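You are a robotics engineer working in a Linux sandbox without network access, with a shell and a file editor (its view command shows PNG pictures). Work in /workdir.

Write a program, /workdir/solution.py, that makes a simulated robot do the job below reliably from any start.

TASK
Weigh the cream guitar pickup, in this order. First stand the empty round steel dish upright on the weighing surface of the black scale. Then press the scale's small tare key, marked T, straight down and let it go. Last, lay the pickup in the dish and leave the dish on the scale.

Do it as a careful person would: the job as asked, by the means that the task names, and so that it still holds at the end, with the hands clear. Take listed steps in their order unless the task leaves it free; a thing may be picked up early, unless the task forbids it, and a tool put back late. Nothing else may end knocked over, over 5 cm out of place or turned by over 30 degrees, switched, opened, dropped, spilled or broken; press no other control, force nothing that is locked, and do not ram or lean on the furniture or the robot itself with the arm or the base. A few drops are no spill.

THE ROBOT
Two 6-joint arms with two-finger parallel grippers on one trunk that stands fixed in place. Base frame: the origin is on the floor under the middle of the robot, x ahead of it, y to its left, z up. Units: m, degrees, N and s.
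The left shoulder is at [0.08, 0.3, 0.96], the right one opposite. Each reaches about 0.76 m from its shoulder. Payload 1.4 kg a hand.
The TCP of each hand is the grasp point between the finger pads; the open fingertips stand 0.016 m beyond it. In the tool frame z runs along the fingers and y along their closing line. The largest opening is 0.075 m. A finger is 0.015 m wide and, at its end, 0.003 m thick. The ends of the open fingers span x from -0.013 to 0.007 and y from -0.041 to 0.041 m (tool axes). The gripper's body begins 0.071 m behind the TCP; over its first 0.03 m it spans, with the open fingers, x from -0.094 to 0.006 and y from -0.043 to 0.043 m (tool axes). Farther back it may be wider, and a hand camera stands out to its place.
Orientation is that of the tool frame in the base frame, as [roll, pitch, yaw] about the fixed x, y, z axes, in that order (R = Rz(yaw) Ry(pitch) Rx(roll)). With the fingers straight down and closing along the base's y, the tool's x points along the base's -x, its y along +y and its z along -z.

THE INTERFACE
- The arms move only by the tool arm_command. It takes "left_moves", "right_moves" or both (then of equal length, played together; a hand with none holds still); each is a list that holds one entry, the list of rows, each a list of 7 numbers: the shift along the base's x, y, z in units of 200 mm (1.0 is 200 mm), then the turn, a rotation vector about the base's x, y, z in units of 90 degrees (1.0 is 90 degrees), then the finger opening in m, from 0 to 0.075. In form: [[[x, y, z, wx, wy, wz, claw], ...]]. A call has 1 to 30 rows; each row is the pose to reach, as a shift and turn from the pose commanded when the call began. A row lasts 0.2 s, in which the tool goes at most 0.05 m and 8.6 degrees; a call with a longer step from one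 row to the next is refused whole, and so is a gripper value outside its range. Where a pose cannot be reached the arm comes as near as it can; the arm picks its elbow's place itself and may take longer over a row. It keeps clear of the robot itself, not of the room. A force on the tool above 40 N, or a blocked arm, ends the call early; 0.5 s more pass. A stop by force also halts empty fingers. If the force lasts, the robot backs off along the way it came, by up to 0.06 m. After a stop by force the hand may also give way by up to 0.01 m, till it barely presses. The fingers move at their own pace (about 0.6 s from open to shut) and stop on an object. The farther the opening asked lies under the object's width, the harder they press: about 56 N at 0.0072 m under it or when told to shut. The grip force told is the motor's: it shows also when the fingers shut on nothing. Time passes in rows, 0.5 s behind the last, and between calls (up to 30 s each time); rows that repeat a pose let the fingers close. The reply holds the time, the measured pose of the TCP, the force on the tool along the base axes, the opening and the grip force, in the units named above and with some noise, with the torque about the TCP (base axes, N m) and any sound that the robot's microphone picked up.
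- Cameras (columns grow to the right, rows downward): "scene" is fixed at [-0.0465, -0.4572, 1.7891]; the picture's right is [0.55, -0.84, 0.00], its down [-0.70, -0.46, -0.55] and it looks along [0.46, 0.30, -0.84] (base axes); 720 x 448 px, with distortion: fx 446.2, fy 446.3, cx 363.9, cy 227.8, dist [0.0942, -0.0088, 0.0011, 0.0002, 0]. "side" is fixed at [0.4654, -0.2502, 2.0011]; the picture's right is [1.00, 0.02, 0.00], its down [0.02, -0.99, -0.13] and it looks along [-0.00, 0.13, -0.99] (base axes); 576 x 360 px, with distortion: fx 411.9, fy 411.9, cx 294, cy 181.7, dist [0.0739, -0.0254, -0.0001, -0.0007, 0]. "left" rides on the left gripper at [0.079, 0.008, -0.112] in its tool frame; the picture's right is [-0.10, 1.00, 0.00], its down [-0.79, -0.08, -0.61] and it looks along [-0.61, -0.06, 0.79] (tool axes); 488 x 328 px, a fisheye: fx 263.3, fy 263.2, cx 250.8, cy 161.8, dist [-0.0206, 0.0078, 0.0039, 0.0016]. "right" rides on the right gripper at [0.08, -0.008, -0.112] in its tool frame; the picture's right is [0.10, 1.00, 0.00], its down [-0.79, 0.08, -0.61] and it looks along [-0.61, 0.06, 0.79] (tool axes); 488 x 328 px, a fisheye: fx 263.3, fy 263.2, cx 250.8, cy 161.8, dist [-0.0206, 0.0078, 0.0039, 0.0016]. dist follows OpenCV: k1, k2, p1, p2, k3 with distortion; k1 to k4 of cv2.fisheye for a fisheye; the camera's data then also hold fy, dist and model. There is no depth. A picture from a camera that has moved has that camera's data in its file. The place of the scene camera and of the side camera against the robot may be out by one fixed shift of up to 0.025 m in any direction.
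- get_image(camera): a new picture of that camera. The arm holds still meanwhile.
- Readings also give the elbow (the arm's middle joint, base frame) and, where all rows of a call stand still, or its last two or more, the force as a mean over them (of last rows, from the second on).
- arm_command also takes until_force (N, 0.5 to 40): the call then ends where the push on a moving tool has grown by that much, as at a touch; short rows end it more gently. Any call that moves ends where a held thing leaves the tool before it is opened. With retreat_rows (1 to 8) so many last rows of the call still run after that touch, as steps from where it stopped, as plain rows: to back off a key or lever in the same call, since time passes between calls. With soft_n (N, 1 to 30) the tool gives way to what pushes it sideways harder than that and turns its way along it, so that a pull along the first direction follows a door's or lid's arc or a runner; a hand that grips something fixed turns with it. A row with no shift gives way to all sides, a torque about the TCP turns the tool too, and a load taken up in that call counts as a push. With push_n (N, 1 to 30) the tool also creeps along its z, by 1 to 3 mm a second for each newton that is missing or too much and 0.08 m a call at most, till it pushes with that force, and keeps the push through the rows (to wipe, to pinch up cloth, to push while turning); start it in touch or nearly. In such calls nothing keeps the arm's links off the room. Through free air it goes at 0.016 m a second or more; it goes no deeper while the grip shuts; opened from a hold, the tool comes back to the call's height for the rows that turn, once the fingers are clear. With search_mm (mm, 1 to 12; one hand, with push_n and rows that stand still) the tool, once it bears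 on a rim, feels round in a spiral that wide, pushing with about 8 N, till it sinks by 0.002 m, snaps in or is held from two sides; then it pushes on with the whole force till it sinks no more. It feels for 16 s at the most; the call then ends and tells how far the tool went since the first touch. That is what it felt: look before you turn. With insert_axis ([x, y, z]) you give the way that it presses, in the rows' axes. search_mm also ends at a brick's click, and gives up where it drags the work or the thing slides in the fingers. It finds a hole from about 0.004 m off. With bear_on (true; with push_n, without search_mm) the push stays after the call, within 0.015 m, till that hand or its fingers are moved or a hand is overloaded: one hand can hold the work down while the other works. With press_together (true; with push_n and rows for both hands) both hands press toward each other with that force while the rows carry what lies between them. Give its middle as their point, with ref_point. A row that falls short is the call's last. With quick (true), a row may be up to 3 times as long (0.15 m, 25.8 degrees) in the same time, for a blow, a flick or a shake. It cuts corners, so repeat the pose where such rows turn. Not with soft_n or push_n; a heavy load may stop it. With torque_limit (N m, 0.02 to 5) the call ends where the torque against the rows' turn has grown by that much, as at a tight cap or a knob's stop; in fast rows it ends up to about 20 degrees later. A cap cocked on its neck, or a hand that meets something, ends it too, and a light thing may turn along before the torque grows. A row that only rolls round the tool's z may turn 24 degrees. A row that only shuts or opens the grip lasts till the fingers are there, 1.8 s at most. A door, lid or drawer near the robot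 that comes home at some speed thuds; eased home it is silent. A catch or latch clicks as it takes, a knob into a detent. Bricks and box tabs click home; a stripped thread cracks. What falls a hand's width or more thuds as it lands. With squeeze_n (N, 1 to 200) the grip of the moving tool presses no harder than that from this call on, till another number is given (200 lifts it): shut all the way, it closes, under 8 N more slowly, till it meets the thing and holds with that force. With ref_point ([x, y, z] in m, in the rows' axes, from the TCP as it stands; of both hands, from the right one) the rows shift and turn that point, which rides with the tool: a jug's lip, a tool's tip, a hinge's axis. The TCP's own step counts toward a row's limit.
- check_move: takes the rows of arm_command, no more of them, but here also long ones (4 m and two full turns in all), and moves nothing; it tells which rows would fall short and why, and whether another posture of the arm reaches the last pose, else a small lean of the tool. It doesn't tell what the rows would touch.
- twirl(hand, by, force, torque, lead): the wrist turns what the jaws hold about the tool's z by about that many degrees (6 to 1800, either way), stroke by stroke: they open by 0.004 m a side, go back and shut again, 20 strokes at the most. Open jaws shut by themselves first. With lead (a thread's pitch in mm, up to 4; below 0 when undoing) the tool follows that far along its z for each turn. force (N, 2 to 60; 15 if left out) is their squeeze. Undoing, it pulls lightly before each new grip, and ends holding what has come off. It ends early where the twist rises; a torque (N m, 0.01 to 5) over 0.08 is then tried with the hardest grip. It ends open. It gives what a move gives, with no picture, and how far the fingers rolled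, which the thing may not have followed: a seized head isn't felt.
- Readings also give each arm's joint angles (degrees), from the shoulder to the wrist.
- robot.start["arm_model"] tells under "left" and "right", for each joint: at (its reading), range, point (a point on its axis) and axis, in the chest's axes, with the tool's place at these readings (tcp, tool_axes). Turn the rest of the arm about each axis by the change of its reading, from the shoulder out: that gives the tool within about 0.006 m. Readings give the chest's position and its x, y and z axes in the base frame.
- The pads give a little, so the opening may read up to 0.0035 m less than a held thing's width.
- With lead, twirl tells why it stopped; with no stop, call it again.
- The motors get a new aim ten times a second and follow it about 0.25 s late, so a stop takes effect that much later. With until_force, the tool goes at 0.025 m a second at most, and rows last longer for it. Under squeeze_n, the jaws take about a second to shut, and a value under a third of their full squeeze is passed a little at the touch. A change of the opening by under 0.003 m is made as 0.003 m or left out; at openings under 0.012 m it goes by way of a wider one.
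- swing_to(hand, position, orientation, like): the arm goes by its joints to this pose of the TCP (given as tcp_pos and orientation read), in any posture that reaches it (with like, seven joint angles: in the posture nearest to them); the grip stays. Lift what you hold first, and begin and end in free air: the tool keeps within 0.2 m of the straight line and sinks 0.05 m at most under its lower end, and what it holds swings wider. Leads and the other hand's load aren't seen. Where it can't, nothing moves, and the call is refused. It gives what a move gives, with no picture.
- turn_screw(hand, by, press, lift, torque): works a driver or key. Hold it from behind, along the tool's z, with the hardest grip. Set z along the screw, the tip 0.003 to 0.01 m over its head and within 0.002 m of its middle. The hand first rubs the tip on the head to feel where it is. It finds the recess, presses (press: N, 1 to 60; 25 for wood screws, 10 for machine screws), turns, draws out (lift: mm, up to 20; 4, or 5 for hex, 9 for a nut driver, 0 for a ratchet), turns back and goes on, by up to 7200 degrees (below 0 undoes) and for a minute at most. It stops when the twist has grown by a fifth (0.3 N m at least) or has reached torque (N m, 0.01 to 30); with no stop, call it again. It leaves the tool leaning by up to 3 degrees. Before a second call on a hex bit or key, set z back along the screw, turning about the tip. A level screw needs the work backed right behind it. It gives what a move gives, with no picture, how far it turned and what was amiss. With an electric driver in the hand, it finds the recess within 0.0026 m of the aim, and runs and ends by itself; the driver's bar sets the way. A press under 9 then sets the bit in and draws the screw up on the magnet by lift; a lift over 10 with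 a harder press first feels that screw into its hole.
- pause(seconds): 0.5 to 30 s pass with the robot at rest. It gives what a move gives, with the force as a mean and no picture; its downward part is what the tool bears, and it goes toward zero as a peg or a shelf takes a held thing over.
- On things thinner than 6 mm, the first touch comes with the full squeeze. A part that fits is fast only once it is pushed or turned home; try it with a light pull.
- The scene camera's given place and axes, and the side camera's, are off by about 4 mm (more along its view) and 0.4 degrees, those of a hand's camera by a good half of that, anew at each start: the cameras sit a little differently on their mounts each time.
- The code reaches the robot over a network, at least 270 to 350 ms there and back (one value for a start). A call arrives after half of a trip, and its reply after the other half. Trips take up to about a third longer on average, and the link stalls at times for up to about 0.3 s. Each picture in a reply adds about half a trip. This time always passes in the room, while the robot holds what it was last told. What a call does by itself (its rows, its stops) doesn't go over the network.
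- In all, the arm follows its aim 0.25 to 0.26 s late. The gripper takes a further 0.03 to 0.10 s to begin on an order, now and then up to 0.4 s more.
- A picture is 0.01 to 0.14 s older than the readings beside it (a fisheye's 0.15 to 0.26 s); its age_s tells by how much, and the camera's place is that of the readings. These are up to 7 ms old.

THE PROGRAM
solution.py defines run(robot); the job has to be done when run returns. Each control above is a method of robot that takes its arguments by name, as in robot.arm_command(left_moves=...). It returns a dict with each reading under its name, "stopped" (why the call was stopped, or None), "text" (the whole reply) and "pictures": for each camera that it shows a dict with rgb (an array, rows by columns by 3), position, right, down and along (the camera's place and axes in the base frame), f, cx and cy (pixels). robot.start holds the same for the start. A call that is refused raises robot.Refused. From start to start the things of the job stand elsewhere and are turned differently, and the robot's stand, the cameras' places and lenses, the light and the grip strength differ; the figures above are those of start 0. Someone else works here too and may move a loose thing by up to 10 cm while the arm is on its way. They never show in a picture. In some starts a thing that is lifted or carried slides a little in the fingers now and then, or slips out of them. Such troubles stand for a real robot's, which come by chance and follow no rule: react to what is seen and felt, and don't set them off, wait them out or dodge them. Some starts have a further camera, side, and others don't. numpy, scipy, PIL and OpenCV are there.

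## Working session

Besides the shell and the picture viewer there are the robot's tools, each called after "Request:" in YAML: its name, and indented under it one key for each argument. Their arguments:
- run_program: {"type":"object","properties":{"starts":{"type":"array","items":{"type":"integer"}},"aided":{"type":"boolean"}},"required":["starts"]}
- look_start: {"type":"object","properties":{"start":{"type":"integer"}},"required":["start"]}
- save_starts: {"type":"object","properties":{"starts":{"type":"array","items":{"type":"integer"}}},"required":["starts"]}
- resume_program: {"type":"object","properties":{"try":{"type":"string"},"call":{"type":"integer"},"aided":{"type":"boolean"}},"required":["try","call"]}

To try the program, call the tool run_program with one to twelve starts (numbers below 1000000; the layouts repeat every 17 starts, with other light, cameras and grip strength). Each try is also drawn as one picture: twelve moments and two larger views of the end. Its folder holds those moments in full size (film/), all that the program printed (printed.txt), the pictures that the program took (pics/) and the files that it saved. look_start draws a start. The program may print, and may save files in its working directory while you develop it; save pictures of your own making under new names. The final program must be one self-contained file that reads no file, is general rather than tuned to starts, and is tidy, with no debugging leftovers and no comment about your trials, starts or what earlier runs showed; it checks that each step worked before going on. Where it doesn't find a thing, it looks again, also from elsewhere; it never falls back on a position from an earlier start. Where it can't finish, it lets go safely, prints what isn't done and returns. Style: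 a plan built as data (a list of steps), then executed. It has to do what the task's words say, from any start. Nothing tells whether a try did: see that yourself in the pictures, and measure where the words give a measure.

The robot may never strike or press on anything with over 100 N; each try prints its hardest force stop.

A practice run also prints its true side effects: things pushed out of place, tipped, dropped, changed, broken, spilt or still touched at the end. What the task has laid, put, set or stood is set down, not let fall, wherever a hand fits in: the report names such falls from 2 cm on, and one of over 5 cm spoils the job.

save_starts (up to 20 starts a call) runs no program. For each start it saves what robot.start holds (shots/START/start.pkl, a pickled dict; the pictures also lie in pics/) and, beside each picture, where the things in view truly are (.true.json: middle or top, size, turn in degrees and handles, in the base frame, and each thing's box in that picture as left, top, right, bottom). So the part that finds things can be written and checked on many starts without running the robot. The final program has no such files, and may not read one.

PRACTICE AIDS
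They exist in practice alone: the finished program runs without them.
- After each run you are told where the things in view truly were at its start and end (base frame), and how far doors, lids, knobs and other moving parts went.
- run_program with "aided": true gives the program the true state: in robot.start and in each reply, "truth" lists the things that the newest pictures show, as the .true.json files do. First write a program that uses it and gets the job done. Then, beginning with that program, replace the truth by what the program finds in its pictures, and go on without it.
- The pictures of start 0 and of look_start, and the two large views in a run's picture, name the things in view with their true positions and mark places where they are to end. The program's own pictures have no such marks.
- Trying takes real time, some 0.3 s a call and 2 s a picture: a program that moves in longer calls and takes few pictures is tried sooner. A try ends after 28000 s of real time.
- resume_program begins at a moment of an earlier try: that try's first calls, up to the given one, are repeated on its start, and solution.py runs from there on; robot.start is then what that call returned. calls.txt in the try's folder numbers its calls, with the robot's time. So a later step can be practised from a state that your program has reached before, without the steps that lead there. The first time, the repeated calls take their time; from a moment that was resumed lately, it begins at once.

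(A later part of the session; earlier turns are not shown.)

View /workdir/view/t5012.png

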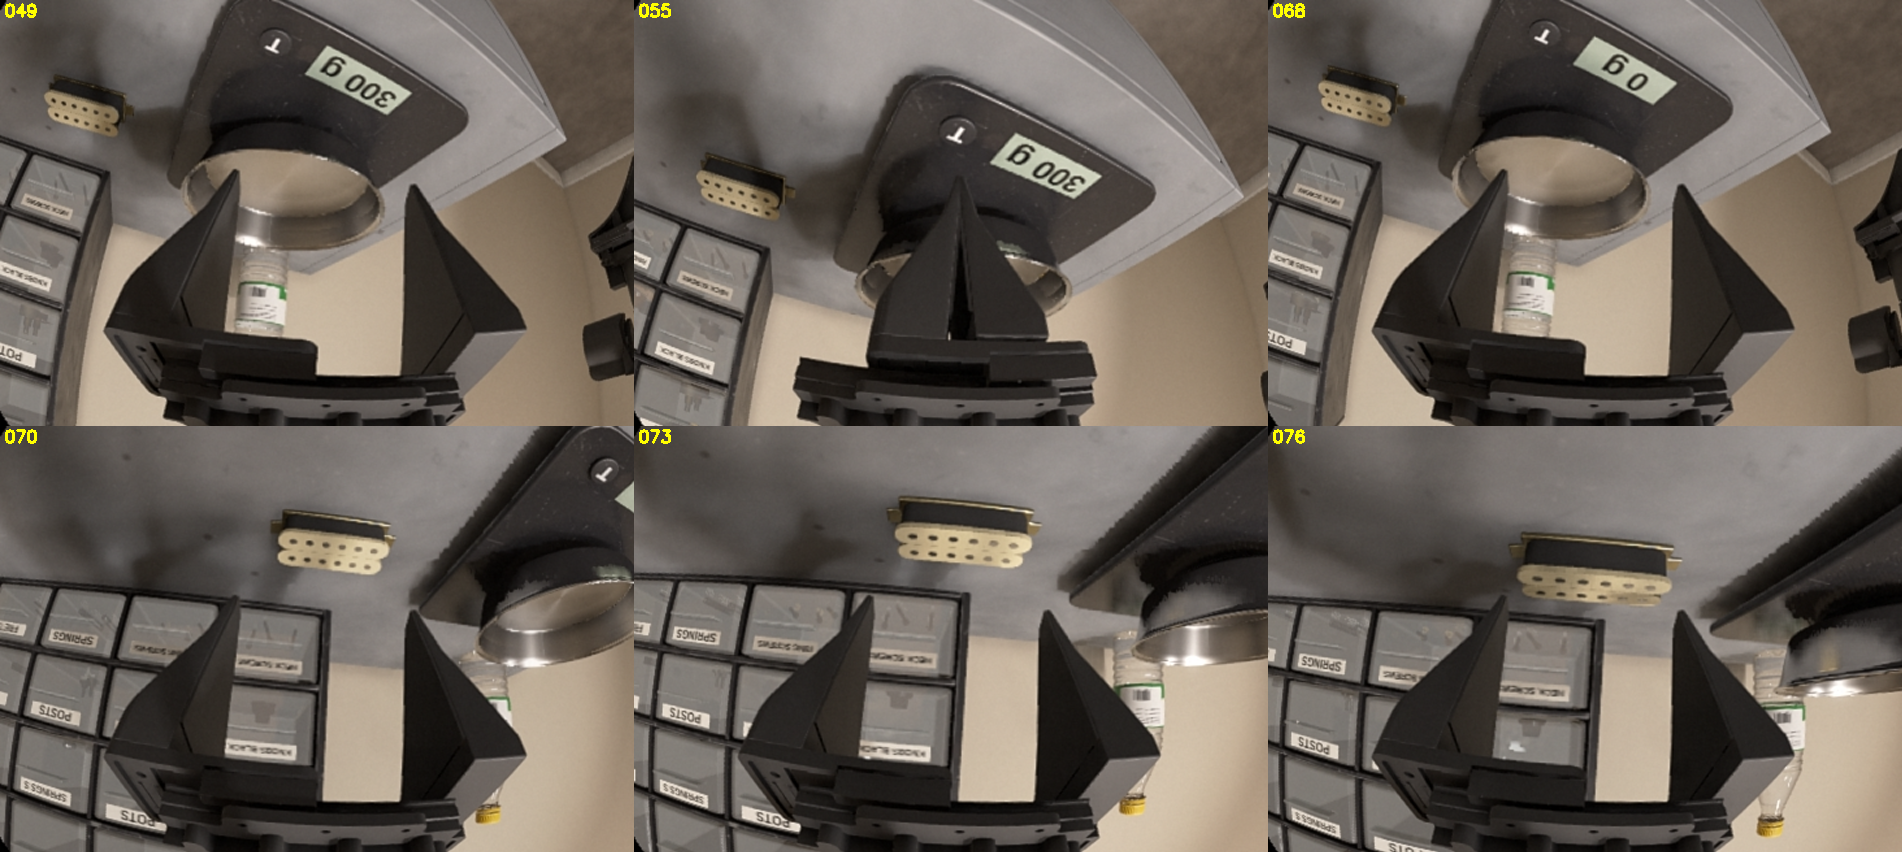

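```bash
cd /workdir/dev; ls; cat build.sh; wc -l *.py | tail -40; grep -n "^def \|^class \|^[A-Z_]* = " ../solution.py
```

```text
brief.sh
build.sh
cam.py
core0.py
debug.py
e1.py
e2.py
e3.py
e4.py
e5.py
e6.py
e7.py
e8.py
e9.py
ed.py
err.pkl
errm.py
explore2.py
explore_head.py
final_17of17.py
fing.py
fing2.py
hook_drop.py
hook_low.py
hook_slip.py
hook_tumble.py
kin.py
lag.py
lib.py
mount.py
o1.py
o2.py
o3.py
old1
old2
old3
old4
old5
old6
old7
old8
p1_head.py
p2_vision.py
p3_calibration.py
p4_arm.py
p5_room.py
p6_eyes.py
p7_steps.py
reach1.py
sfit.py
sheet.py
t_16.py
t_183.py
t_acc.py
t_bend.py
t_cal.py
t_chan.py
t_crop.py
t_disp.py
t_el.py
t_fall.py
t_feas.py
t_final.py
t_first.py
t_fixed.py
t_fp.py
t_fpd.py
t_h.py
t_hold.py
t_hold2.py
t_lean.py
t_lean2.py
t_lean3.py
t_map.py
t_map2.py
t_moved.py
t_one.py
t_pf.py
t_plan.py
t_pm.py
t_poles.py
t_set.py
t_set2.py
t_settle.py
t_sh.py
t_sh2.py
t_sh3.py
t_sh4.py
t_sight.py
t_solid.py
t_solid2.py
t_stiff.py
t_y.py
tri.py
x_lag.py
x_lag2.py
z1.py
z2.py
z3.py
#!/bin/bash
cd /workdir/dev
cat p1_head.py p2_vision.py p3_calibration.py p4_arm.py p5_room.py p6_eyes.py p7_steps.py > /workdir/solution.py
[ "$1" = final ] || cat debug.py >> /workdir/solution.py
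python3 -m py_compile /workdir/solution.py && wc -l /workdir/solution.py
    28 t_fall.py
    38 t_feas.py
    21 t_final.py
    25 t_first.py
    18 t_fixed.py
    27 t_fp.py
    26 t_fpd.py
    18 t_h.py
    14 t_hold.py
    22 t_hold2.py
    30 t_lean.py
    36 t_lean2.py
    26 t_lean3.py
    17 t_map.py
     6 t_map2.py
    12 t_moved.py
    10 t_one.py
    20 t_pf.py
    35 t_plan.py
    20 t_pm.py
    37 t_poles.py
    26 t_set.py
    12 t_set2.py
    19 t_settle.py
    31 t_sh.py
    27 t_sh2.py
    15 t_sh3.py
    30 t_sh4.py
    12 t_sight.py
    58 t_solid.py
    16 t_solid2.py
    13 t_stiff.py
    11 t_y.py
    24 tri.py
    28 x_lag.py
    21 x_lag2.py
     8 z1.py
    32 z2.py
    13 z3.py
  5435 total
15:HAND = "right"
16:FIXED_CAMERAS = ("scene", "side")
17:BENCH_HEIGHT = 0.90  # nominal; the calibration measures it
19:WAITING_PLACE = np.array([0.40, -0.35, 1.03])  # of the hand, in front of the bench
20:NEAR_DEPTH = 0.62  # up to here the bench's front is free
23:SCALE_HALF = np.array([0.110, 0.085])
24:SCALE_HEIGHT = 0.018
25:SCALE_CORNER = 0.020
26:DISPLAY_MIDDLE = np.array([-0.0861, 0.0, SCALE_HEIGHT])
27:DISPLAY_HALF = np.array([0.01235, 0.0308])
28:KEY_TOP = np.array([-0.086, -0.055, SCALE_HEIGHT + 0.003])
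29:PAN_MIDDLE = np.array([0.018, 0.0, SCALE_HEIGHT])
33:DISH_WALL = np.array([0.0705, 0.042])  # the wall's top, under the rim's lip
34:DISH_FLARE = np.degrees(np.arctan2(*(DISH_WALL - DISH_FLOOR)))
35:DISH_INSIDE = 0.014  # the height at which a thing lies in it
37:PICKUP_HALF = np.array([0.034, 0.018])
38:PICKUP_HEIGHT = 0.018
39:PICKUP_TABS = 0.0415  # from the middle to the end of a mounting tab
40:POLE_PITCH = 0.0102
43:WIDE_OPEN = 0.075
44:FINGER_BACK = np.array([[0.007, 0.0023, 0.0134], [0.007, 0.0069, -0.0124], [0.007, 0.0253, -0.057]])
45:FINGER_FRONT = np.array([[-0.0077, 0.0, 0.0134], [-0.0481, 0.0, -0.045]])
46:FINGER_SECTIONS = [((-0.006, 0.007), (0, 0.003), (0.016,)), ((-0.026, 0.007), (0, 0.007), (-0.0124,)),
48:FINGERTIP = np.array([0.005, 0.0, 0.016])
49:BODY = (-0.094, -0.044, 0.006), (-0.055, 0, 0.055), (-0.057, -0.10)
50:CAMERA = (0.066, 0.096), (-0.023, 0.007), (-0.10, -0.13)
51:CAMERA_STALK = (0.02, 0.04), (-0.015, 0.01), (-0.10, -0.13)
52:WRIST = (-0.15, -0.08, -0.01), (-0.035, 0.035), (-0.14, -0.21)  # does not roll with the tool
57:BY_WALL = Grip("dish", 0.04, 0.001, 0.008, 0.025, 2.5)
58:BY_SIDES = Grip("pickup", 0.058, 0.031, 0.040, 0.011, 1.2)
59:BY_ENDS = Grip("pickup", WIDE_OPEN, 0.060, 0.072, 0.011, 1.2)
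60:BY_FACES = Grip("pickup", 0.05, 0.013, 0.024, 0.011, 1.2)
61:HOVER = 0.05  # the hand looks again from this far above its goal
62:JUST_ABOVE = 0.022  # and pauses this far above it
63:CARRY = 0.04  # the height of a carried thing over the bench
64:CLEAR = 0.11  # the height over the bench at which the fingers are clear of the things
65:KEY_FORCE = 8.0  # added after the click, to take the key all the way down
67:ORIGIN = np.zeros(3)
69:FINGERS_DOWN = np.diag([-1.0, 1.0, -1.0])
72:class Trouble(Exception):
78:def unit(v):
83:def turn(axis, degrees):
91:def from_rotvec(degrees):
95:def to_rotvec(R):
99:def apply(R, v):
103:def transposed(R):
107:def angle_about(axis, a, b):
112:def wrapped(degrees, period=360.0):
116:def flat_distance(a, b):
120:def grid(*axes):
125:def lattice(spans):
129:def ring(radius, z, count):
134:DISH_POINTS = np.vstack([ring(*circle, 16) for circle in (DISH_RIM, DISH_FLOOR, DISH_FOOT)])
135:PICKUP_POINTS = np.vstack([lattice([np.linspace(-1, 1, 5) * PICKUP_HALF[0], np.array([-1, 1]) * PICKUP_HALF[1],
137:SCALE_POINTS = lattice([np.array([-1, 1]) * half for half in SCALE_HALF] + [(0,)])
140:class Pose(namedtuple("Pose", "p R")):
175:def standing(x, y, z, yaw):
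180:def offset(six):
185:class Chain:
246:class Lens:
273:def given_pose(picture):
278:def sample(image, uv):
284:def blurred(image, sigma):
288:class View:
320:def maximise(score, x, spread, rounds=9, tries=160):
334:def refine(finder, view, expected, play, pivot=ORIGIN):
345:def best_first(hits):
349:def peaks(values, radius, count):
356:def area(middle, half, step, z):
363:def box_distance(points, half, corner=0.0):
369:def trials(reach, steps, yaws):
375:def correlation(weights, actual, expected):
384:def find_at_spots(finder, view, image, middle, half, z):
406:class Pattern:
423:def scale_pattern(laden):
435:def bobbin_pattern():
448:def pole_pattern():
456:class PickupFace:
471:class PickupProp(PickupFace):
495:class PickupBlock:
525:class DishOutline:
578:def edges_along(lines, fractions):
584:def box_sides(middle, half, corner, outward):
593:def finger_edges(opening):
602:DISPLAY_EDGES = edges_along(box_sides(DISPLAY_MIDDLE, DISPLAY_HALF, 0.003, -1), np.linspace(0, 1, 9))
603:OUTLINE_EDGES = edges_along(box_sides(UP * SCALE_HEIGHT, SCALE_HALF, SCALE_CORNER, 1), np.linspace(0, 1, 16))
606:def find_edges(view, placed, edges, reach):
622:class Calibration:
702:def display_shows_weight(view, scale):
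714:SHARES = np.linspace(0, 1, 25)[1:, None]  # of a way, at which it is worked out
717:def finger_sections(opening, side):
721:def hand_parts(opening):
727:def hand_points(opening):
734:def between(a, b):
739:def apart(a, b):
745:class Arm:
863:def scale_distance(points):
867:def dish_distance(points):
875:def pickup_distance(points):
882:ACROSS = Pinch(BY_SIDES, 0, 1.0, (0, 0.007, 0.014), 0.004)
883:LENGTHWISE = Pinch(BY_ENDS, 90, 0.4, (0.002, 0.006, 0.01), 0.006)
884:PINCHES_ON_SIDE = (Pinch(BY_FACES, 0, 1.5, (-0.007, 0, 0.007), 0.014),
886:PINCHES_ON_BACK = ACROSS, LENGTHWISE._replace(backs=(0.018,))  # beside the tabs
890:THINGS = {
898:PROPPED = THINGS["pickup"]._replace(finder=PickupProp(), least_score=0.68)
899:STRAY = 0.2  # how far a thing may get from where it left the fingers
900:LENIENCE = 0.8  # this share of the least score is enough where a thing is known to be
901:GRAZING_PLAY = [0.002, 0.002, 0.002, 0, 0, 1]  # of the pickup, seen from just above
902:HANGING_PLAY = [0.001, 0.001, 0.003, 4, 4, 1]  # of the dish about the fingers that pinch it
905:class Room:
952:def leaning(tilt=0.0, side=0.0, roll=0.0):
957:def tip_at(point, R):
962:def raised(poses, height):
968:class Planner:
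1096:def within_reach(pose):
1100:class Eyes:
1285:class Job:
1504:PLAN = [
1513:def attempt(job, name, action, tries=1):
1524:def run(robot):
```

```bash
cd /workdir; sed -n 1285,1537p solution.py
```

```text
class Job:
    """The steps of the job, the checks that they are done, and the handling that they share."""

    def __init__(self, robot):
        self.arm, self.room = Arm(robot), Room()
        self.planner = Planner(self.arm, self.room)
        self.eyes = Eyes(robot, self.arm, self.room, self.planner)
        self.load = None
        self.placed = set()  # the things that the hand has set down, and not lost, since it last took them
        self.calibrated = self.tared = False

    def approach(self, grip, grasp):
        """Bring the open fingers round a thing; another look on the way corrects the grasp."""
        arm, poses, name = self.arm, self.room.poses, grip.name
        hold = poses[name].inverse() @ grasp
        arm.opening = grip.opening
        self.planner.travel(raised(grasp, HOVER))
        poses[name] = self.eyes.measure(name, self.eyes.look(), poses[name])
        self.room.seen.discard(name)
        arm.settle(raised(poses[name] @ hold, JUST_ABOVE))
        if not (self.straddle(hold) if grip is BY_ENDS else self.descend(poses[name] @ hold)):
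            raise Trouble(f"the fingers do not get round the {name}")

    def descend(self, grasp):
        """Go down to a grasp; tells whether the fingers got there."""
        return self.arm.settle(grasp, tries=1, most=0.009) < 0.006

    def straddle(self, hold):
        """The pickup's ends leave little room: centre the fingers by sight, and again if one comes down on its top."""
        arm, poses = self.arm, self.room.poses
        tool, finder = arm.goal, self.room.things["pickup"].finder
        for _ in range(3):
            top = refine(finder, self.eyes.view(), poses["pickup"], GRAZING_PLAY)[1].at(UP * PICKUP_HEIGHT)
            poses["pickup"] = poses["pickup"].shifted(tool.R[:, 1] * np.clip(tool.local(top)[1], -0.003, 0.003))
            arm.settle(raised(poses["pickup"] @ hold, JUST_ABOVE))
            if self.descend(poses["pickup"] @ hold):
                return True
            tool = arm.pose
        return False

    def holding(self):
        return self.load.grip.least_gap < self.arm.gap < self.load.grip.most_gap

    def check_grip(self):
        if not self.holding():
            raise Trouble(f"the fingers do not hold the {self.load.grip.name}")

    def take(self, grip, grasp):
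        """Grip a thing with this tool pose and lift it."""
        arm, room, name = self.arm, self.room, grip.name
        self.approach(grip, grasp)
        self.load = Load(grip, room.poses[name].inverse() @ arm.pose, arm.pose)
        self.placed.discard(name)
        arm.grip(0.0)
        self.check_grip()
        lifted = raised(arm.pose, max(room.bench + CARRY - room.poses[name].p[2], 0.02))
        arm.move(lifted, trim=arm.trim_for(lifted, UP * grip.weight))
        arm.settle(lifted, 0.004)
        self.check_grip()

    def set_down(self, rest):
        """Lower the load till its support bears it, with the tool at about this pose, and let go."""
        arm = self.arm
        arm.move(raised(rest, 0.008), 0.006)
        arm.move(rest, 0.003, np.zeros(6))
        for _ in range(6):
            if not arm.lower(0.004):
                break
        self.check_grip()
        self.placed.add(self.load.grip.name)
        self.let_go()

    def let_go(self):
        arm, room, (grip, hold, _) = self.arm, self.room, self.load
        thing = arm.pose @ hold.inverse()
        room.poses[grip.name] = standing(*thing.p[:2], room.support(grip.name, thing.p), thing.yaw)
        room.released[grip.name] = thing.p
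        self.load = None
        arm.relax()
        arm.grip(min(arm.gap + grip.release, WIDE_OPEN))
        self.back_off()

    def back_off(self):
        arm = self.arm
        arm.relax()
        arm.move(raised(arm.goal, np.clip(self.room.bench + CLEAR - arm.goal.p[2], 0, HOVER)))

    def recover(self):
        """After a trouble: put back what the hand still holds, get the fingers clear, and take a new point of view."""
        self.eyes.change_side()
        if self.load is None:
            self.back_off()
        elif self.holding():
            self.arm.move(raised(self.load.refuge, CARRY))
            self.set_down(self.load.refuge)
        else:
            self.let_go()

    def dish_hold(self):
        """Measure how the dish hangs in the fingers; the dish's x is taken to point away from them."""
        self.check_grip()
        tool, hold = self.arm.pose, self.load.hold
        hold = self.eyes.measure("dish", self.eyes.view(), tool @ hold.inverse(), HANGING_PLAY, hold.p).inverse() @ tool
        self.load = self.load._replace(hold=standing(0, 0, 0, angle_about(UP, -hold.p, X_AXIS)) @ hold)
        return self.load.hold

    def survey(self):
        """Find the scale, calibrate the arm on it from three sides, and see whether the pickup is in the way."""
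        arm = self.arm
        self.eyes.start_afresh()
        arm.move(arm.goal.shifted(UP * max(BENCH_HEIGHT + CLEAR - arm.goal.p[2], 0)), 0.025)
        self.planner.travel(self.planner.waiting_pose())
        scale = self.eyes.locate("scale")
        for roll in (-70, 70):
            self.eyes.look_at(scale.at(THINGS["scale"].mark), roll)
            if not self.eyes.scale_seen:
                scale = self.eyes.locate("scale")
        self.eyes.search("pickup")  # for now the dish may hide it
        self.calibrated = True

    def move_dish(self):
        arm, planner = self.arm, self.planner
        dish = self.eyes.locate("dish")
        if self.dish_on_scale():
            return
        self.tared = self.tared and self.pickup_in_dish()
        goal = standing(*self.room.poses["scale"].at(PAN_MIDDLE), 0)
        self.take(BY_WALL, planner.feasible(planner.dish_grasp(dish, goal), "take the dish"))
        hold = self.dish_hold()
        rest = planner.feasible(planner.dish_hand(goal, hold), "set the dish down")
        above = rest.shifted(UP * (CARRY - SCALE_HEIGHT))
        arm.follow(between(arm.goal @ hold.inverse(), above @ hold.inverse()) @ hold, 0.015)
        self.load = self.load._replace(refuge=rest)
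        arm.settle(above, 0.004)
        self.set_down(planner.feasible(planner.dish_hand(goal, self.dish_hold()), "set the dish down"))
        self.eyes.locate("dish")

    def press_key(self):
        arm, room, planner, eyes = self.arm, self.room, self.planner, self.eyes
        eyes.locate("scale")
        if not self.dish_on_scale():
            return
        press = planner.feasible(planner.key_hand(room.poses["scale"].at(KEY_TOP)), "reach the key")
        arm.opening = 0.0
        planner.travel(raised(press, HOVER))
        arm.settle(press.shifted(UP * 0.025))
        eyes.look()
        if not eyes.scale_seen:
            raise Trouble("the scale is not where it was")
        press = tip_at(room.poses["scale"].at(KEY_TOP), press.R)
        arm.settle(press.shifted(UP * 0.015))
        arm.settle(press.shifted(UP * 0.008))
        for _ in range(7):
            arm.lower(0.004)
            clicked = "click" in arm.reading["text"]
            if clicked:
                break
        trim = arm.trim
        arm.move(arm.goal, trim=trim + arm.trim_for(press, -UP * KEY_FORCE))
        arm.move(press.shifted(UP * 0.025), trim=trim)
        eyes.locate("scale")
        self.tared = clicked if eyes.shows_weight is None else not eyes.shows_weight

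    def find_pickup(self):
        """A pickup that has tumbled in the shiny dish cannot be made out; it stays there if the display shows it."""
        eyes, last = self.eyes, self.room.poses.get("pickup")
        if "pickup" in self.room.released and self.room.in_dish(last.p):
            if any(eyes.sight("pickup", last.p) for _ in range(2)):
                return
            eyes.locate("scale")
            if eyes.shows_weight:
                self.room.put("pickup", last)
                self.placed.add("pickup")
                return
        eyes.locate("pickup")

    def move_pickup(self):
        planner, room = self.planner, self.room
        self.find_pickup()
        if self.pickup_laid():
            return
        *choice, grip = planner.pickup_grasp(room.poses["pickup"], room.poses["dish"])
        self.take(grip, planner.feasible(choice, "take the pickup"))
        hold = self.load.hold
        rest = planner.feasible(planner.pickup_hand(room.poses["dish"], hold, grip), "lay the pickup down")
        planner.travel(raised(rest, HOVER), ["pickup"], hold.inverse().carry(PICKUP_POINTS))
        self.arm.settle(raised(rest, HOVER), 0.004)
        expected = room.poses["dish"]
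        rest = rest.shifted(self.eyes.measure("dish", self.eyes.view(), expected).p - expected.p)
        self.arm.settle(raised(rest, 0.02), 0.003)
        self.set_down(rest)
        self.eyes.locate("dish")
        self.find_pickup()

    def withdraw(self):
        self.planner.travel(self.planner.waiting_pose())

    def surveyed(self):
        return self.calibrated

    def dish_on_scale(self):
        room, dish = self.room, self.room.poses.get("dish")
        return "dish" in room.seen & self.placed and flat_distance(dish.p, room.poses["scale"].at(PAN_MIDDLE)) < 0.02

    def scale_tared(self):
        return self.tared

    def pickup_in_dish(self):
        room, pickup = self.room, self.room.poses.get("pickup")
        return "pickup" in room.seen and room.in_dish(pickup.p) and pickup.p[2] > room.poses["dish"].p[2]

    def pickup_laid(self):
        return "pickup" in self.placed and self.pickup_in_dish()

    def hand_clear(self):
        return flat_distance(self.arm.pose.p, WAITING_PLACE) < 0.04


Step = namedtuple("Step", "name act done tries")
PLAN = [
    Step("survey the bench", Job.survey, Job.surveyed, 3),
    Step("stand the dish on the scale", Job.move_dish, Job.dish_on_scale, 8),
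    Step("press the tare key", Job.press_key, Job.scale_tared, 5),
    Step("lay the pickup in the dish", Job.move_pickup, Job.pickup_laid, 8),
    Step("take the hand away", Job.withdraw, Job.hand_clear, 3),
]


def attempt(job, name, action, tries=1):
    """Carry out an action; tells whether that went without trouble within so many tries."""
    for _ in range(tries):
        try:
            action(job)
            return True
        except Trouble as trouble:
            print(f"Trying to {name}: {trouble}.")
    return False


def run(robot):
    """Always work on the first step that is not done, so that one which has come undone is done again."""
    job = Job(robot)
    tries = dict.fromkeys(PLAN, 0)
    while left := [step for step in PLAN if not step.done(job)]:
        step = left[0]
        if tries[step] == step.tries:
            attempt(job, "take the hand away", Job.withdraw)
            print("Not done:", "; ".join(step.name for step in PLAN if not step.done(job)))
            return
        tries[step] += 1
        if not attempt(job, step.name, step.act):
            attempt(job, "get clear", Job.recover, 3)
    print("Done: the pickup lies in the dish on the tared scale.")
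```

```bash
cd /workdir; sed -n 695,862p solution.py; cat dev/debug.py; cat dev/lib.py
```

```text
            matches = agreeing.sum() >= 30 and agreeing[display].sum() >= max(0.85 * in_sight[display].sum(), 15)
            if matches and change @ np.linalg.solve(belief.covariance, change) < 40:
                self.state, self.covariance = state, covariance
                return True
        return False


def display_shows_weight(view, scale):
    """Whether the text is as wide as several digits and not a lone 0; None if the view does not show it."""
    down, along = np.meshgrid(np.linspace(-0.75, 0.75, 14), np.linspace(-0.85, 0.85, 35))
    uv = view.project(scale.at(DISPLAY_MIDDLE + np.stack([down, along, 0 * down], -1) * np.append(DISPLAY_HALF, 0)))
    if not view.sees(uv).all():
        return None
    ink, outer = sample(view.grey, uv).std(1), np.abs(along[:, 0]) > 0.62
    return bool(ink[outer].mean() > 0.5 * ink[~outer].mean())


# ---------------------------------------------------------------- the arm

SHARES = np.linspace(0, 1, 25)[1:, None]  # of a way, at which it is worked out


def finger_sections(opening, side):
    return [(lattice(section) + Y_AXIS * opening / 2) * [1, side, 1] for section in FINGER_SECTIONS]


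def hand_parts(opening):
    """The corners of the convex parts of the hand that its camera sees."""
    fingers = [finger_sections(opening, side) for side in (-1, 1)]
    return [np.vstack(finger[i:i + 2]) for finger in fingers for i in (0, 1)] + [lattice(BODY)]


def hand_points(opening):
    """Points all over the hand, for judging clearance."""
    fingers = [finger_sections(opening, side) for side in (-1, 1)]
    edges = [np.linspace(finger[i], finger[i + 1], 7).reshape(-1, 3) for finger in fingers for i in (0, 1)]
    return np.vstack(edges + [lattice(part) for part in (BODY, CAMERA, CAMERA_STALK)])


def between(a, b):
    """Poses on the straight way from a to b."""
    return Pose(a.p + SHARES * (b.p - a.p), from_rotvec(SHARES * to_rotvec(b.R @ a.R.T)) @ a.R)


def apart(a, b):
    """The distance and the angle between poses."""
    cosine = (np.sum(a.R * b.R, axis=(-1, -2)) - 1) / 2
    return np.linalg.norm(a.p - b.p, axis=-1), np.degrees(np.arccos(np.clip(cosine, -1, 1)))


class Arm:
    """The working arm, in true poses: the calibration turns them into readings and back.

    Its joints are soft and come to rest off their aim, so the aim leads by their friction, and by a trim for the load.
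    """

    ROWS = 28
    FRICTION = np.array([0.14, 0.58, 0.3, 0.3, 0.3, 0.24])  # the degrees by which each joint trails
    SOFTNESS = np.array([0.75, 0.75, 0.75, 3.5, 4, 4])  # degrees for each newton metre
    MOST_TRIM = np.array([2, 4, 5, 6, 3, 2])

    def __init__(self, robot):
        self.robot, self.reading = robot, robot.start
        self.chain = Chain(robot.start)
        mount = self.read_pose.inverse() @ given_pose(robot.start["pictures"][HAND])
        self.calibration = Calibration(self.chain, mount)
        self.aim = self.wanted = self.joints
        self.trim, self.opening = np.zeros(6), WIDE_OPEN

    @property
    def read_pose(self):
        angles = self.reading[HAND + "_orientation"]
        return Pose(np.array(self.reading[HAND + "_tcp_pos"]),
                    Rotation.from_euler("xyz", angles, degrees=True).as_matrix())

    @property
    def joints(self):
        return self.chain.inverse(self.read_pose)[0]

    @property
    def pose(self):
        return self.calibration.tool(self.joints, self.calibration.state)

    @property
    def goal(self):
        """The pose to which the tool was last sent."""
        return self.calibration.tool(self.wanted, self.calibration.state)

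    @property
    def camera(self):
        return self.calibration.camera(self.joints, self.calibration.state)

    @property
    def gap(self):
        return self.reading[HAND + "_finger_gap"]

    def solve(self, poses):
        """The joint readings at which the tool has these poses, and the degrees left to a limit."""
        state = self.calibration.state
        return self.chain.inverse(poses @ offset(state[Calibration.SLACK]).inverse(), state[Calibration.JOINTS])

    def trim_for(self, pose, force):
        """The trim with which the tool at this pose exerts a force."""
        chain = self.chain
        torques = [apply(link.R, axis) @ np.cross(pose.p - link.at(point), force)
                   for link, point, axis in zip(chain.links(self.solve(pose)[0]), chain.points, chain.axes)]
        return self.SOFTNESS * torques

    def command(self, aims):
        """One call: a row for each set of joint angles, then two at rest."""
        now, poses = self.chain.forward(self.aim), self.chain.forward(np.vstack([aims, aims[[-1, -1]]]))
        rows = np.column_stack([(poses.p - now.p) / 0.2, to_rotvec(poses.R @ now.R.T) / 90,
                                np.full(len(poses.p), self.opening)])
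        try:
            self.reading = self.robot.arm_command(**{HAND + "_moves": [rows.tolist()]})
        except self.robot.Refused as refusal:
            raise Trouble(f"the move was refused: {refusal}") from None
        self.aim = aims[-1]
        if self.reading["stopped"] or "out of reach" in self.reading["text"]:
            self.aim, self.wanted, self.trim = self.joints, self.joints, np.zeros(6)
            raise Trouble(f"the move ended early: {self.reading['stopped'] or 'out of reach'}")

    def follow(self, poses, step=0.025, trim=None):
        """Go along poses by at most a step a row, while the trim changes to the one given."""
        wanted, before = self.solve(poses)[0], self.trim
        self.trim = np.clip(before if trim is None else trim, -self.MOST_TRIM, self.MOST_TRIM)
        lead = self.FRICTION * np.clip((wanted[-1] - self.joints) / 0.1, -1, 1)
        way = wanted + lead + np.linspace(before, self.trim, len(wanted) + 1)[1:]
        way = np.vstack([self.aim, np.clip(way, self.chain.low + 1.5, self.chain.high - 1.5)])
        distances, angles = apart(self.chain.forward(way[:-1]), self.chain.forward(way[1:]))
        progress = np.append(0, np.cumsum(np.maximum(distances, angles / 200) / step + 1e-6))
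        marks = np.linspace(0, progress[-1], int(progress[-1]) + 2)[1:]
        aims = np.column_stack([np.interp(marks, progress, angle) for angle in way.T])
        self.wanted = wanted[-1]
        for first in range(0, len(aims), self.ROWS):
            self.command(aims[first:first + self.ROWS])

    def move(self, goal, step=0.012, trim=None):
        """Go straight to a pose."""
        self.follow(between(self.goal, goal), step, trim)

    def settle(self, goal, tolerance=0.002, tries=4, most=np.inf):
        """Go straight to a pose and trim away a sag of at most so much; returns the distance that remains."""
        self.move(goal, 0.006)
        for _ in range(tries):
            distance, angle = apart(self.pose, goal)
            if max(distance, angle / 1000) < tolerance or distance > most:
                break
            self.move(goal, trim=self.trim + (self.solve(goal)[0] - self.joints) * min(1, 0.01 / distance))
        return apart(self.pose, goal)[0]

    def lower(self, depth):
        """Aim lower; tells whether the tool followed."""
        height = self.pose.p[2]
        self.move(self.goal.shifted(-UP * depth), depth / 2)
        return height - self.pose.p[2] > depth / 3

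    def relax(self):
        """Aim at where the tool is, so that it neither presses nor springs away."""
        self.move(self.pose, trim=np.zeros(6))

    def grip(self, opening):
        self.opening = opening
        self.command(np.tile(self.aim, (3, 1)))


# ---------------------------------------------------------------- the bench and what stands on it



# ======== development logging (not part of the final program)
import functools, pickle as _pickle, traceback as _tb, time as _time
_LOG, _REC = open("dbg.txt", "w"), []
np.set_printoptions(linewidth=220, suppress=True, precision=1)
_TRUTH, _CMD = {}, []
def _say(*a):
    print(*a, file=_LOG, flush=True)
def _mm(v):
    return np.round(np.asarray(v) * 1e3, 1)
class _Robot:
    def __init__(self, robot):
        self._r, self.start, self.Refused, self.n = robot, robot.start, robot.Refused, 0
        self._truth(robot.start)
    def _truth(self, reply):
        for o in reply.get("truth") or []:
            _TRUTH[o["name"]] = o
    def __getattr__(self, name):
        def call(**kw):
            self.n += 1
            reply = getattr(self._r, name)(**kw)
            self._truth(reply)
            return reply
        return call
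def _wrap(cls, name, after):
    f = getattr(cls, name, None)
    if f is None: return
    @functools.wraps(f)
    def g(self, *a, **k):
        out = f(self, *a, **k)
        after(self, out, *a, **k)
        return out
    setattr(cls, name, g)
def _cmd(arm, out, rows, **k):
    r = arm.reading
    _CMD.append(dict(n=arm.robot.n, rows=np.array(rows), k=k, read=tuple(arm.read_pose), joints=r["right_joint angles"], F=r["right_ft_force"], T=r["right_ft_torque"], gap=r["right_finger_gap"], stopped=r["stopped"], t=r["time"]))
    extra = [l for l in r["text"].split("\n") if not l.startswith(("left_", "right_", "right joints", "left joints", "chest", "time", "truth")) and l.strip()]
    _say(f"  #{arm.robot.n} t{r['time']:.0f} n{len(rows)} g{_mm(arm.goal.p)} e{_mm(arm.pose.p - arm.goal.p)} a{apart(arm.pose, arm.goal)[1]:.1f} F{np.array(r['right_ft_force'])} gap {r['right_finger_gap']*1e3:.1f}/{r['right_grasp_force']:.0f}", k or "", r["stopped"] or "", " ".join(extra)[:200])
def _settle(arm, out, goal, *a, **k):
    _say(f" settle {out*1e3:.1f} trim {arm.trim} q {arm.joints}")
_NAMES = {"dish": "steel parts dish", "pickup": "cream humbucker pickup", "scale": "bench scale"}
def _err(name, pose, room):
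    t, pan = _TRUTH.get(_NAMES[name]), _TRUTH.get("bench scale pan")
    if t is None or pan is None or "scale" not in room.poses: return ""
    mid = pose.at(UP * {"dish": .021, "pickup": .009, "scale": .009}[name])
    return f"ERR {_mm(room.poses['scale'].local(mid) - PAN_MIDDLE + pan['top'] - t['centre'])} yaw {wrapped(pose.yaw - room.poses['scale'].yaw - t.get('yaw', 0), 180):.1f} true tilt {t.get('tilt')}"
def _look(eyes, view, *a, **k):
    c = eyes.arm.calibration
    _say(f"LOOK #{eyes.robot.n} scale_seen {eyes.scale_seen} weight {eyes.shows_weight} q {c.state[:6]} scale {_mm(c.state[12:15])} {c.state[15]:.1f} slack {_mm(c.state[16:19])}")
    _REC.pop(); _view(eyes, view)
def _view(eyes, view):
    c = eyes.arm.calibration
    _REC.append(dict(n=eyes.robot.n, picture=eyes._last, joints=eyes.arm.joints, state=c.state.copy(), camera=tuple(view.pose), tool=tuple(eyes.arm.pose), gap=eyes.arm.gap, truth=copy.deepcopy(_TRUTH), things={k: tuple(v) for k, v in eyes.room.poses.items()}))
def _picture(eyes, out, camera):
    eyes._last = out
def _posture(name, room):
    return {id(t): n for t, n in zip((ON_SIDE, ON_BACK, PROPPED), ("SIDE", "BACK", "PROP"))}.get(id(room.things[name]), "")
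def _spot(eyes, pose, name, view, *a, **k):
    if pose is None: return _say(f"SPOT {name} None")
    _say(f"SPOT {name} {_mm(pose.p)} {pose.yaw:.1f} score {float(eyes.room.things[name].finder.score(view, pose)):.2f}", _posture(name, eyes.room), _err(name, pose, eyes.room))
def _near(eyes, out, name, view, pose, *a):
    _say(f"MEASURE #{eyes.robot.n} {name} score {float(eyes.room.things[name].finder.score(view, out)):.2f} {_mm(out.p)} tilt {out.tilt:.1f} vs expected {_mm(out.p - pose.p)} {to_rotvec(out.R @ pose.R.T)}", _err(name, out, eyes.room))
_wrap(Arm, "command", _cmd); _wrap(Arm, "settle", _settle)
_wrap(Eyes, "picture", _picture); _wrap(Eyes, "look", _look); _wrap(Eyes, "spot", _spot); _wrap(Eyes, "measure", _near); _wrap(Eyes, "view", _view)
_wrap(Planner, "pickup_grasp", lambda p, out, *a, **k: _say(f"GRASP cost {out[1]:.1f} {out[2]}"))
def _enter(name):
    f = getattr(Job, name)
    @functools.wraps(f)
    def g(self, *a, **k):
        _say(f"== {name}")
        try:
            out = f(self, *a, **k)
        except Trouble as e:
            _say(f"== {name} TROUBLE {e}"); raise
        if isinstance(out, (bool, np.bool_)): _say(f"== {name} -> {out}")
        return out
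    setattr(Job, name, g)
for _n in "approach take set_down let_go recover survey move_dish press_key move_pickup withdraw".split():
    _enter(_n)
PLAN = [s._replace(act=getattr(Job, s.act.__name__)) for s in PLAN]
_run = run
def run(robot):
    try:
        _run(_Robot(robot))
    except Exception:
        _say(_tb.format_exc()); print("CRASH", _tb.format_exc()[-300:])
    finally:
        _pickle.dump(_REC, open("looks.pkl", "wb"))
        _pickle.dump((_CMD, {k: v for k, v in robot.start.items() if k != "pictures"}), open("cmds.pkl", "wb"))
_refine = refine
def refine(finder, view, expected, play, pivot=ORIGIN):
    s, p = _refine(finder, view, expected, play, pivot)
    if play is GRAZING_PLAY:
        _say(f"GRAZE score {s:.2f} shift in camera axes {_mm((p.p - expected.p) @ view.pose.R)}")
    return s, p
import pickle,sys,os,glob,time
HERE=os.path.dirname(os.path.abspath(__file__))
exec(''.join(open(f'{HERE}/{f}').read() for f in ('p1_head.py','p2_vision.py','p3_calibration.py','p4_arm.py','p5_room.py','p6_eyes.py')))
from sheet import sheet
np.set_printoptions(linewidth=220,suppress=True,precision=2)
def looks(run):
    d=glob.glob(f'/workdir/runs/{run}')[0]
    return pickle.load(open(d+'/looks.pkl','rb'))
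def view_of(L,hide=True):
    v=View(L['picture'],Pose(*L['camera']))
    if hide:
        for part in hand_parts(L['gap']): v.hide(Pose(*L['tool']).carry(part))
    return v
def true_pose(L,name):
    t=L['truth'].get({'dish':'steel parts dish','pickup':'cream humbucker pickup'}[name]); pan=L['truth'].get('bench scale pan')
    if t is None or 'scale' not in L['things']: return None
    return standing(*Pose(*L['things']['scale']).at(np.array(t['centre'])+PAN_MIDDLE-pan['top']-UP*{'dish':.021,'pickup':.009}[name]),t['yaw']+Pose(*L['things']['scale']).yaw)
def show(L,k=1.,dots=True):
    im=cv2.resize(L['picture']['rgb'][...,::-1],None,fx=k,fy=k,interpolation=cv2.INTER_CUBIC); v=view_of(L)
    if dots:
        for name,p in L['things'].items():
            pts=THINGS[name].points if name!='scale' else np.vstack([OUTLINE_EDGES.points[::3],KEY_TOP])
            for u in v.project(Pose(*p).carry(pts)):
                if np.abs(u).max()<2000: cv2.circle(im,tuple(((u+.5)*k).astype(int).tolist()),1,(0,255,0),-1)
    cv2.putText(im,f"#{L['n']}",(5,15),0,.5,(0,255,255),1); return im
if __name__=='__main__':
    Ls=looks(sys.argv[1]); ns=[int(a) for a in sys.argv[4:]]
    sheet([show(L,float(sys.argv[3])) for L in Ls if not ns or L['n'] in ns],'/workdir/view/s.png',int(sys.argv[2]))
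```

```bash
cd /workdir; sed -n 862,1100p solution.py; ls runs | sed 's/_start/ /' | awk '{a[$1]=a[$1]" "$2} END{for(k in a) print k, a[k]}' | sort
```

```text
def scale_distance(points):
    return box_distance(points, np.append(SCALE_HALF, SCALE_HEIGHT))


def dish_distance(points):
    """Distance from the dish's wall."""
    section = np.stack([np.hypot(points[..., 0], points[..., 1]), points[..., 2]], -1) - DISH_FLOOR
    wall = DISH_WALL - DISH_FLOOR
    nearest = np.clip(section @ wall / (wall @ wall), 0, 1)[..., None] * wall
    return np.linalg.norm(section - nearest, axis=-1)


def pickup_distance(points):
    return box_distance(points, np.append(PICKUP_HALF, PICKUP_HEIGHT))


# A way to pinch the pickup: the yaw of the closing line from across it, the share of the usual deviations allowed,
# how far the fingertips may stay short of its middle, and their height.
Pinch = namedtuple("Pinch", "grip yaw freedom backs height")
ACROSS = Pinch(BY_SIDES, 0, 1.0, (0, 0.007, 0.014), 0.004)
LENGTHWISE = Pinch(BY_ENDS, 90, 0.4, (0.002, 0.006, 0.01), 0.006)
PINCHES_ON_SIDE = (Pinch(BY_FACES, 0, 1.5, (-0.007, 0, 0.007), 0.014),
                   LENGTHWISE._replace(backs=(-0.005, -0.002), height=0.024))  # above the tabs
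PINCHES_ON_BACK = ACROSS, LENGTHWISE._replace(backs=(0.018,))  # beside the tabs

# mark: the point to look at; play: how far its pose may be off at a second look, as a shift and a rotation vector
Thing = namedtuple("Thing", "finder least_score points distance mark play pinches", defaults=[None])
THINGS = {
    "scale": Thing(SCALE, 0.6, SCALE_POINTS, scale_distance, 0.6 * DISPLAY_MIDDLE, [0.006, 0.006, 0, 0, 0, 2]),
    "dish": Thing(DISH, 0.43, DISH_POINTS, dish_distance, ORIGIN, [0.004, 0.004, 0.002, 0.7, 0.7, 0]),
    "pickup": Thing(PICKUP, 0.55, PICKUP_POINTS, pickup_distance, ORIGIN, [0.004, 0.004, 0, 0, 0, 3],
                    (ACROSS, LENGTHWISE)),
}
ON_SIDE, ON_BACK = (THINGS["pickup"]._replace(finder=PickupBlock(roll), least_score=0.65, pinches=pinches)
                    for roll, pinches in ((90, PINCHES_ON_SIDE), (180, PINCHES_ON_BACK)))
PROPPED = THINGS["pickup"]._replace(finder=PickupProp(), least_score=0.68)
STRAY = 0.2  # how far a thing may get from where it left the fingers
LENIENCE = 0.8  # this share of the least score is enough where a thing is known to be
GRAZING_PLAY = [0.002, 0.002, 0.002, 0, 0, 1]  # of the pickup, seen from just above
HANGING_PLAY = [0.001, 0.001, 0.003, 4, 4, 1]  # of the dish about the fingers that pinch it


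class Room:
    """Where the things are believed to be. What lies behind them is unknown, so the hand keeps out of there."""

    def __init__(self):
        self.bench = BENCH_HEIGHT
        self.things, self.poses = dict(THINGS), {}
        self.seen = set()  # the things that a picture has shown since they were last disturbed
        self.released = {}  # where things have left the fingers
        self.depth = NEAR_DEPTH  # how far ahead the bench is known to be free

    def put(self, name, pose):
        """Record a thing that a picture shows."""
        self.poses[name] = pose
        self.seen.add(name)

    def free_up_to(self, name):
        """The bench is free as far back as a loose thing stands on it."""
        pose = self.poses[name]
        if name != "scale" and pose.p[2] < self.bench + SCALE_HEIGHT / 4:
            self.depth = max(self.depth, pose.carry(THINGS[name].points)[:, 0].max())

    def in_dish(self, point):
        return "dish" in self.poses and flat_distance(point, self.poses["dish"].p) < DISH_FLOOR[0]

    def support(self, name, point):
        """The height at which a thing would stand at this place."""
        if name == "pickup" and self.in_dish(point):
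            return self.poses["dish"].p[2] + DISH_INSIDE
        on_scale = "scale" in self.poses and box_distance(self.poses["scale"].local(point), SCALE_HALF) < 0
        return self.bench + SCALE_HEIGHT * on_scale

    def room_ahead(self, points):
        room = self.depth - points[..., 0]
        if "scale" in self.poses:
            room = np.maximum(room, -box_distance(self.poses["scale"].local(points), SCALE_HALF + 0.02))
        return room

    def crowding(self, points, margins, ignore):
        """0 where all points keep their margins, 1 where one touches something."""
        distances = [THINGS[name].distance(pose.local(points))
                     for name, pose in self.poses.items() if name not in ignore]
        distances += [points[..., 2] - self.bench, self.room_ahead(points) + margins]
        return np.maximum(1 - np.min(distances, axis=0) / margins, 0).max(-1)


# ---------------------------------------------------------------- choosing poses

def leaning(tilt=0.0, side=0.0, roll=0.0):
    """Fingers down, rolled about themselves, then leant sideways and tilted toward +x."""
    return turn(Y_AXIS, -tilt) @ turn(X_AXIS, side) @ turn(UP, roll) @ FINGERS_DOWN


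def tip_at(point, R):
    """Tool poses with the fingertips at a point."""
    return Pose(point - apply(R, FINGERTIP), R)


def raised(poses, height):
    """Poses drawn back, half upward and half along the fingers, till they are that much higher."""
    way = UP - poses.R[..., 2]
    return poses.shifted(way * height / way[..., 2:])


class Planner:
    """Picks tool poses from candidates. A strain of 0 is comfortable; from 1 on a pose is impossible."""

    def __init__(self, arm, room):
        self.arm, self.room = arm, room

    def strain(self, poses, opening, margin, ignore=(), load=None):
        """How near poses come to the arm's limits or to things; load is the points of a held thing."""
        joints, spare = self.arm.solve(poses)
        strain = np.maximum(1 - spare / 5, 0)
        able = strain < 1
        hand = hand_points(opening) if load is None else np.vstack([hand_points(opening), load])
        wrist = self.arm.chain.forward(joints[able] * [1, 1, 1, 1, 1, 0]).carry(lattice(WRIST))
        margins = margin + 0.04 * np.linalg.norm(np.vstack([hand, lattice(WRIST)]), axis=-1)
        points = np.concatenate([poses.take(able).carry(hand), wrist], axis=-2)
        strain[able] = np.hypot(strain[able], self.room.crowding(points, margins, ignore))
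        return strain

    def approach_strain(self, poses, *args):
        """The worst strain on the way down to poses."""
        strain = self.strain(poses, *args)
        for share in (1, 0.6, 0.3):
            able = strain < 1
            strain[able] = np.maximum(strain[able], self.strain(raised(poses.take(able), share * HOVER), *args))
        return strain

    @staticmethod
    def cost(strain, dislike=0.0):
        return np.where(strain < 0.8, 8 * strain ** 2 + dislike, np.inf)

    @staticmethod
    def best(poses, costs):
        return poses.take(costs.argmin()), costs.min()

    @staticmethod
    def feasible(choice, what):
        """The pose of a (pose, cost) pair, if it can be taken at all."""
        if np.isinf(choice[1]):
            raise Trouble(f"there is no way to {what}")
        return choice[0]

    def facing(self, point):
        return turn(UP, self.arm.chain.bearing(point))

    def travel(self, goal, ignore=(), load=None):
        """Go to a pose by the joints, arched as much as is needed to stay clear."""
        arm = self.arm
        start, end = arm.wanted, arm.solve(goal)[0]
        direct = arm.calibration.tool(start + SHARES * (end - start), arm.calibration.state)
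        arches = np.array([0, 0.02, 0.04, 0.07])
        ways = [raised(direct, arch * np.sin(np.pi * SHARES)) for arch in arches]
        strains = [np.mean(self.strain(way, arm.opening, 0.025, ignore, load) ** 4) ** 0.25 for way in ways]
        step, trim = (0.025, np.zeros(6)) if load is None else (0.015, arm.trim)
        arm.follow(ways[np.argmin(strains + arches)], step, trim)

    def waiting_pose(self):
        return Pose(WAITING_PLACE, self.facing(WAITING_PLACE) @ leaning(15))

    def viewpoint(self, target, roll):
        """The best tool pose, rolled about as asked, from which the target shows clear of the fingers; its cost."""
        tilt, side, rolls, distance, short = grid(range(0, 50, 5), (-20, -10, 0, 10, 20),
                                                  roll + np.arange(-45, 46, 15), (0.23, 0.26), (0, 0.05, 0.12))
        facing, mount = self.facing(target), self.arm.calibration.given_mount
        R = facing @ leaning(tilt, side, rolls)
        sight = mount.R @ unit([0, -0.33, 1])
        poses = Pose(target - short[:, None] * facing[:, 0] - apply(R, mount.p + distance[:, None] * sight), R)
        dislike = 3 * (1 + apply(R, sight)[:, 2]) + np.abs(rolls - roll) / 60 + np.abs(side) / 100 + short * 30
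        return self.best(poses, self.cost(self.strain(poses, WIDE_OPEN, 0.03), dislike))

    def dish_hand(self, dish, hold):
        """The best tool pose for the dish to be at a pose with this hold, turned any way and tipped a bit; its cost."""
        yaw, tip = grid(range(-90, 91, 10), (0, 4, 8, 12))
        tipped = Pose(hold.p, turn(Y_AXIS, -tip) @ hold.R)
        poses = dish @ standing(0, 0, 0, self.arm.chain.bearing(dish.p) - dish.yaw + yaw) @ tipped
        strain = self.approach_strain(poses, BY_WALL.opening, 0.006, ["dish"])
        return self.best(poses, self.cost(strain, np.abs(yaw) / 90 + (tip / 6) ** 2))

    def dish_grasp(self, dish, goal):
        """A pinch of the dish's wall that serves both where it stands and where it is to go; its cost."""
        wall = np.array([-DISH_WALL[0], 0, DISH_WALL[1]]) + 0.007 * leaning(DISH_FLARE)[:, 2]
        choices = []
        for roll, lean in zip(*grid((-90, 90), (10, 20, 28, 35, 42))):
            hold = Pose(wall, turn(Y_AXIS, -DISH_FLARE) @ turn(UP, roll) @ leaning(lean))
            (grasp, here), (_, there) = self.dish_hand(dish, hold), self.dish_hand(goal, hold)
            choices.append((grasp, here + there + abs(lean - 20) / 40))
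        return min(choices, key=lambda choice: choice[1])

    def key_hand(self, key):
        """The best tool pose that sets the tip of the shut fingers on the key; its cost."""
        tilt, roll = grid(range(14, 45, 3), range(-45, 46, 15))
        poses = tip_at(key, self.facing(key) @ turn(UP, roll) @ leaning(tilt))
        strain = self.approach_strain(poses, 0, 0.008, ["scale"])
        return self.best(poses, self.cost(strain, tilt / 20 + np.abs(roll) / 60))

    def pickup_hand(self, dish, hold, grip):
        """The best tool pose for the pickup to lie in the dish with this hold; its cost."""
        ahead, aside, yaw, tip = grid((-0.018, -0.012, -0.006, 0, 0.006), (-0.008, 0, 0.008), range(-90, 91, 15),
                                      (-3, 0, 3, 6, 9))
        facing = self.facing(dish.p)
        lift = DISH_INSIDE + PICKUP_TABS * np.abs(np.sin(np.radians(tip)))
        away = standing(0, 0, 0, angle_about(UP, hold.R[:, 2], X_AXIS)) @ hold
        poses = Pose(dish.p + np.stack([ahead, aside, lift], -1) @ facing.T,
                     facing @ turn(UP, yaw) @ turn(Y_AXIS, -tip)) @ away
        strain = self.approach_strain(poses, min(grip.most_gap + 0.007, WIDE_OPEN), 0.004, ["pickup"])
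        dislike = np.hypot(ahead, aside) / 0.015 + np.abs(yaw) / 120 + np.abs(tip) / 6
        return self.best(poses, self.cost(strain, dislike))

    def pickup_grasp(self, pickup, dish):
        """A pinch of the pickup that serves both where it lies and in the dish; its cost and its grip."""
        choices = []
        for grip, yaw, freedom, backs, height in self.room.things["pickup"].pinches:
            flip, skew, cant = grid((0, 180), *(np.linspace(-most, most, 5) * freedom for most in (16, 10)))
            lift = UP * (height + grip.opening / 2 * np.abs(np.sin(np.radians(cant))))[:, None]
            frames = pickup @ Pose(lift, turn(UP, yaw + flip + skew) @ turn(X_AXIS, cant))
            awkward = ((skew / 10) ** 2 + (cant / 6) ** 2) / freedom + 1 - freedom
            for lean, back in zip(*grid((10, 20, 28, 34, 40, 44, 47), backs)):
                hold = tip_at(-back * X_AXIS, leaning(lean))
                strain = self.approach_strain(frames @ hold, grip.opening, 0.002, ["pickup"])
                dislike = awkward + abs(back) / 0.015 + abs(lean - 20) / 30
                grasp, cost = self.best(frames @ hold, self.cost(strain, dislike))
                if cost < min((choice[1] for choice in choices), default=np.inf):
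                    cost += self.pickup_hand(dish, pickup.inverse() @ grasp, grip)[1]
                choices.append((grasp, cost, grip))
        return min(choices, key=lambda choice: choice[1])


# ---------------------------------------------------------------- finding things

def within_reach(pose):
    return box_distance(pose.p - BENCH_MIDDLE, BENCH_HALF) < 0


class Eyes:
002  0
003  1 16 4 7
006  7
007  12 27 4
008  6
009  6
010  12 14 16 4
011  14 16 6
012  16 3 6
013  16 2 6
014  17 18 22 25 26 28 30 32
015  103 105 107 109 111 112 113 114 115 116 117 118
016  119 121 123 125 127 129 131 133 135 137 140 142
017  123 129 131 133 137
018  129 131 133 137
019  119 121 127 140
020  1003 1004 1005 1006 1007 1008 1009 1010 1011 1012 1013 1014
021  1003 1004 1005 1006 1009
022  1005 1009 1020 1021 1022 1026
023  2006 2007 2008 2009 2010 2011 2012 2013 2014 2015 2016 2017
024  151 152 153 154 155 156
025  157 158 159 160 161 162 163 164
026  169 170 171 176
027  169 170 171 176
028  169
029  170 171 176
030  3000 3001 3002 3003 3004 3005 3006 3007 3008 3009 3010 3011
031  3003
032  180 181 182 183
033  183 3012 3013 3014 3015 3016 3017 3018
034  184 185 186 187
035  186 188 189 190 191 192
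036  193 194 195 196 197 198
037  4000 4001 4002 4003 4004 4005 4006 4007 4008
038  4009 4010 4011 4012 4013 4014 4015 4016
039  4010
040  5000 5001 5002 5003 5004 5005 5006 5007 5008
041  5009 5010 5011 5012 5013 5014 5015 5016
```

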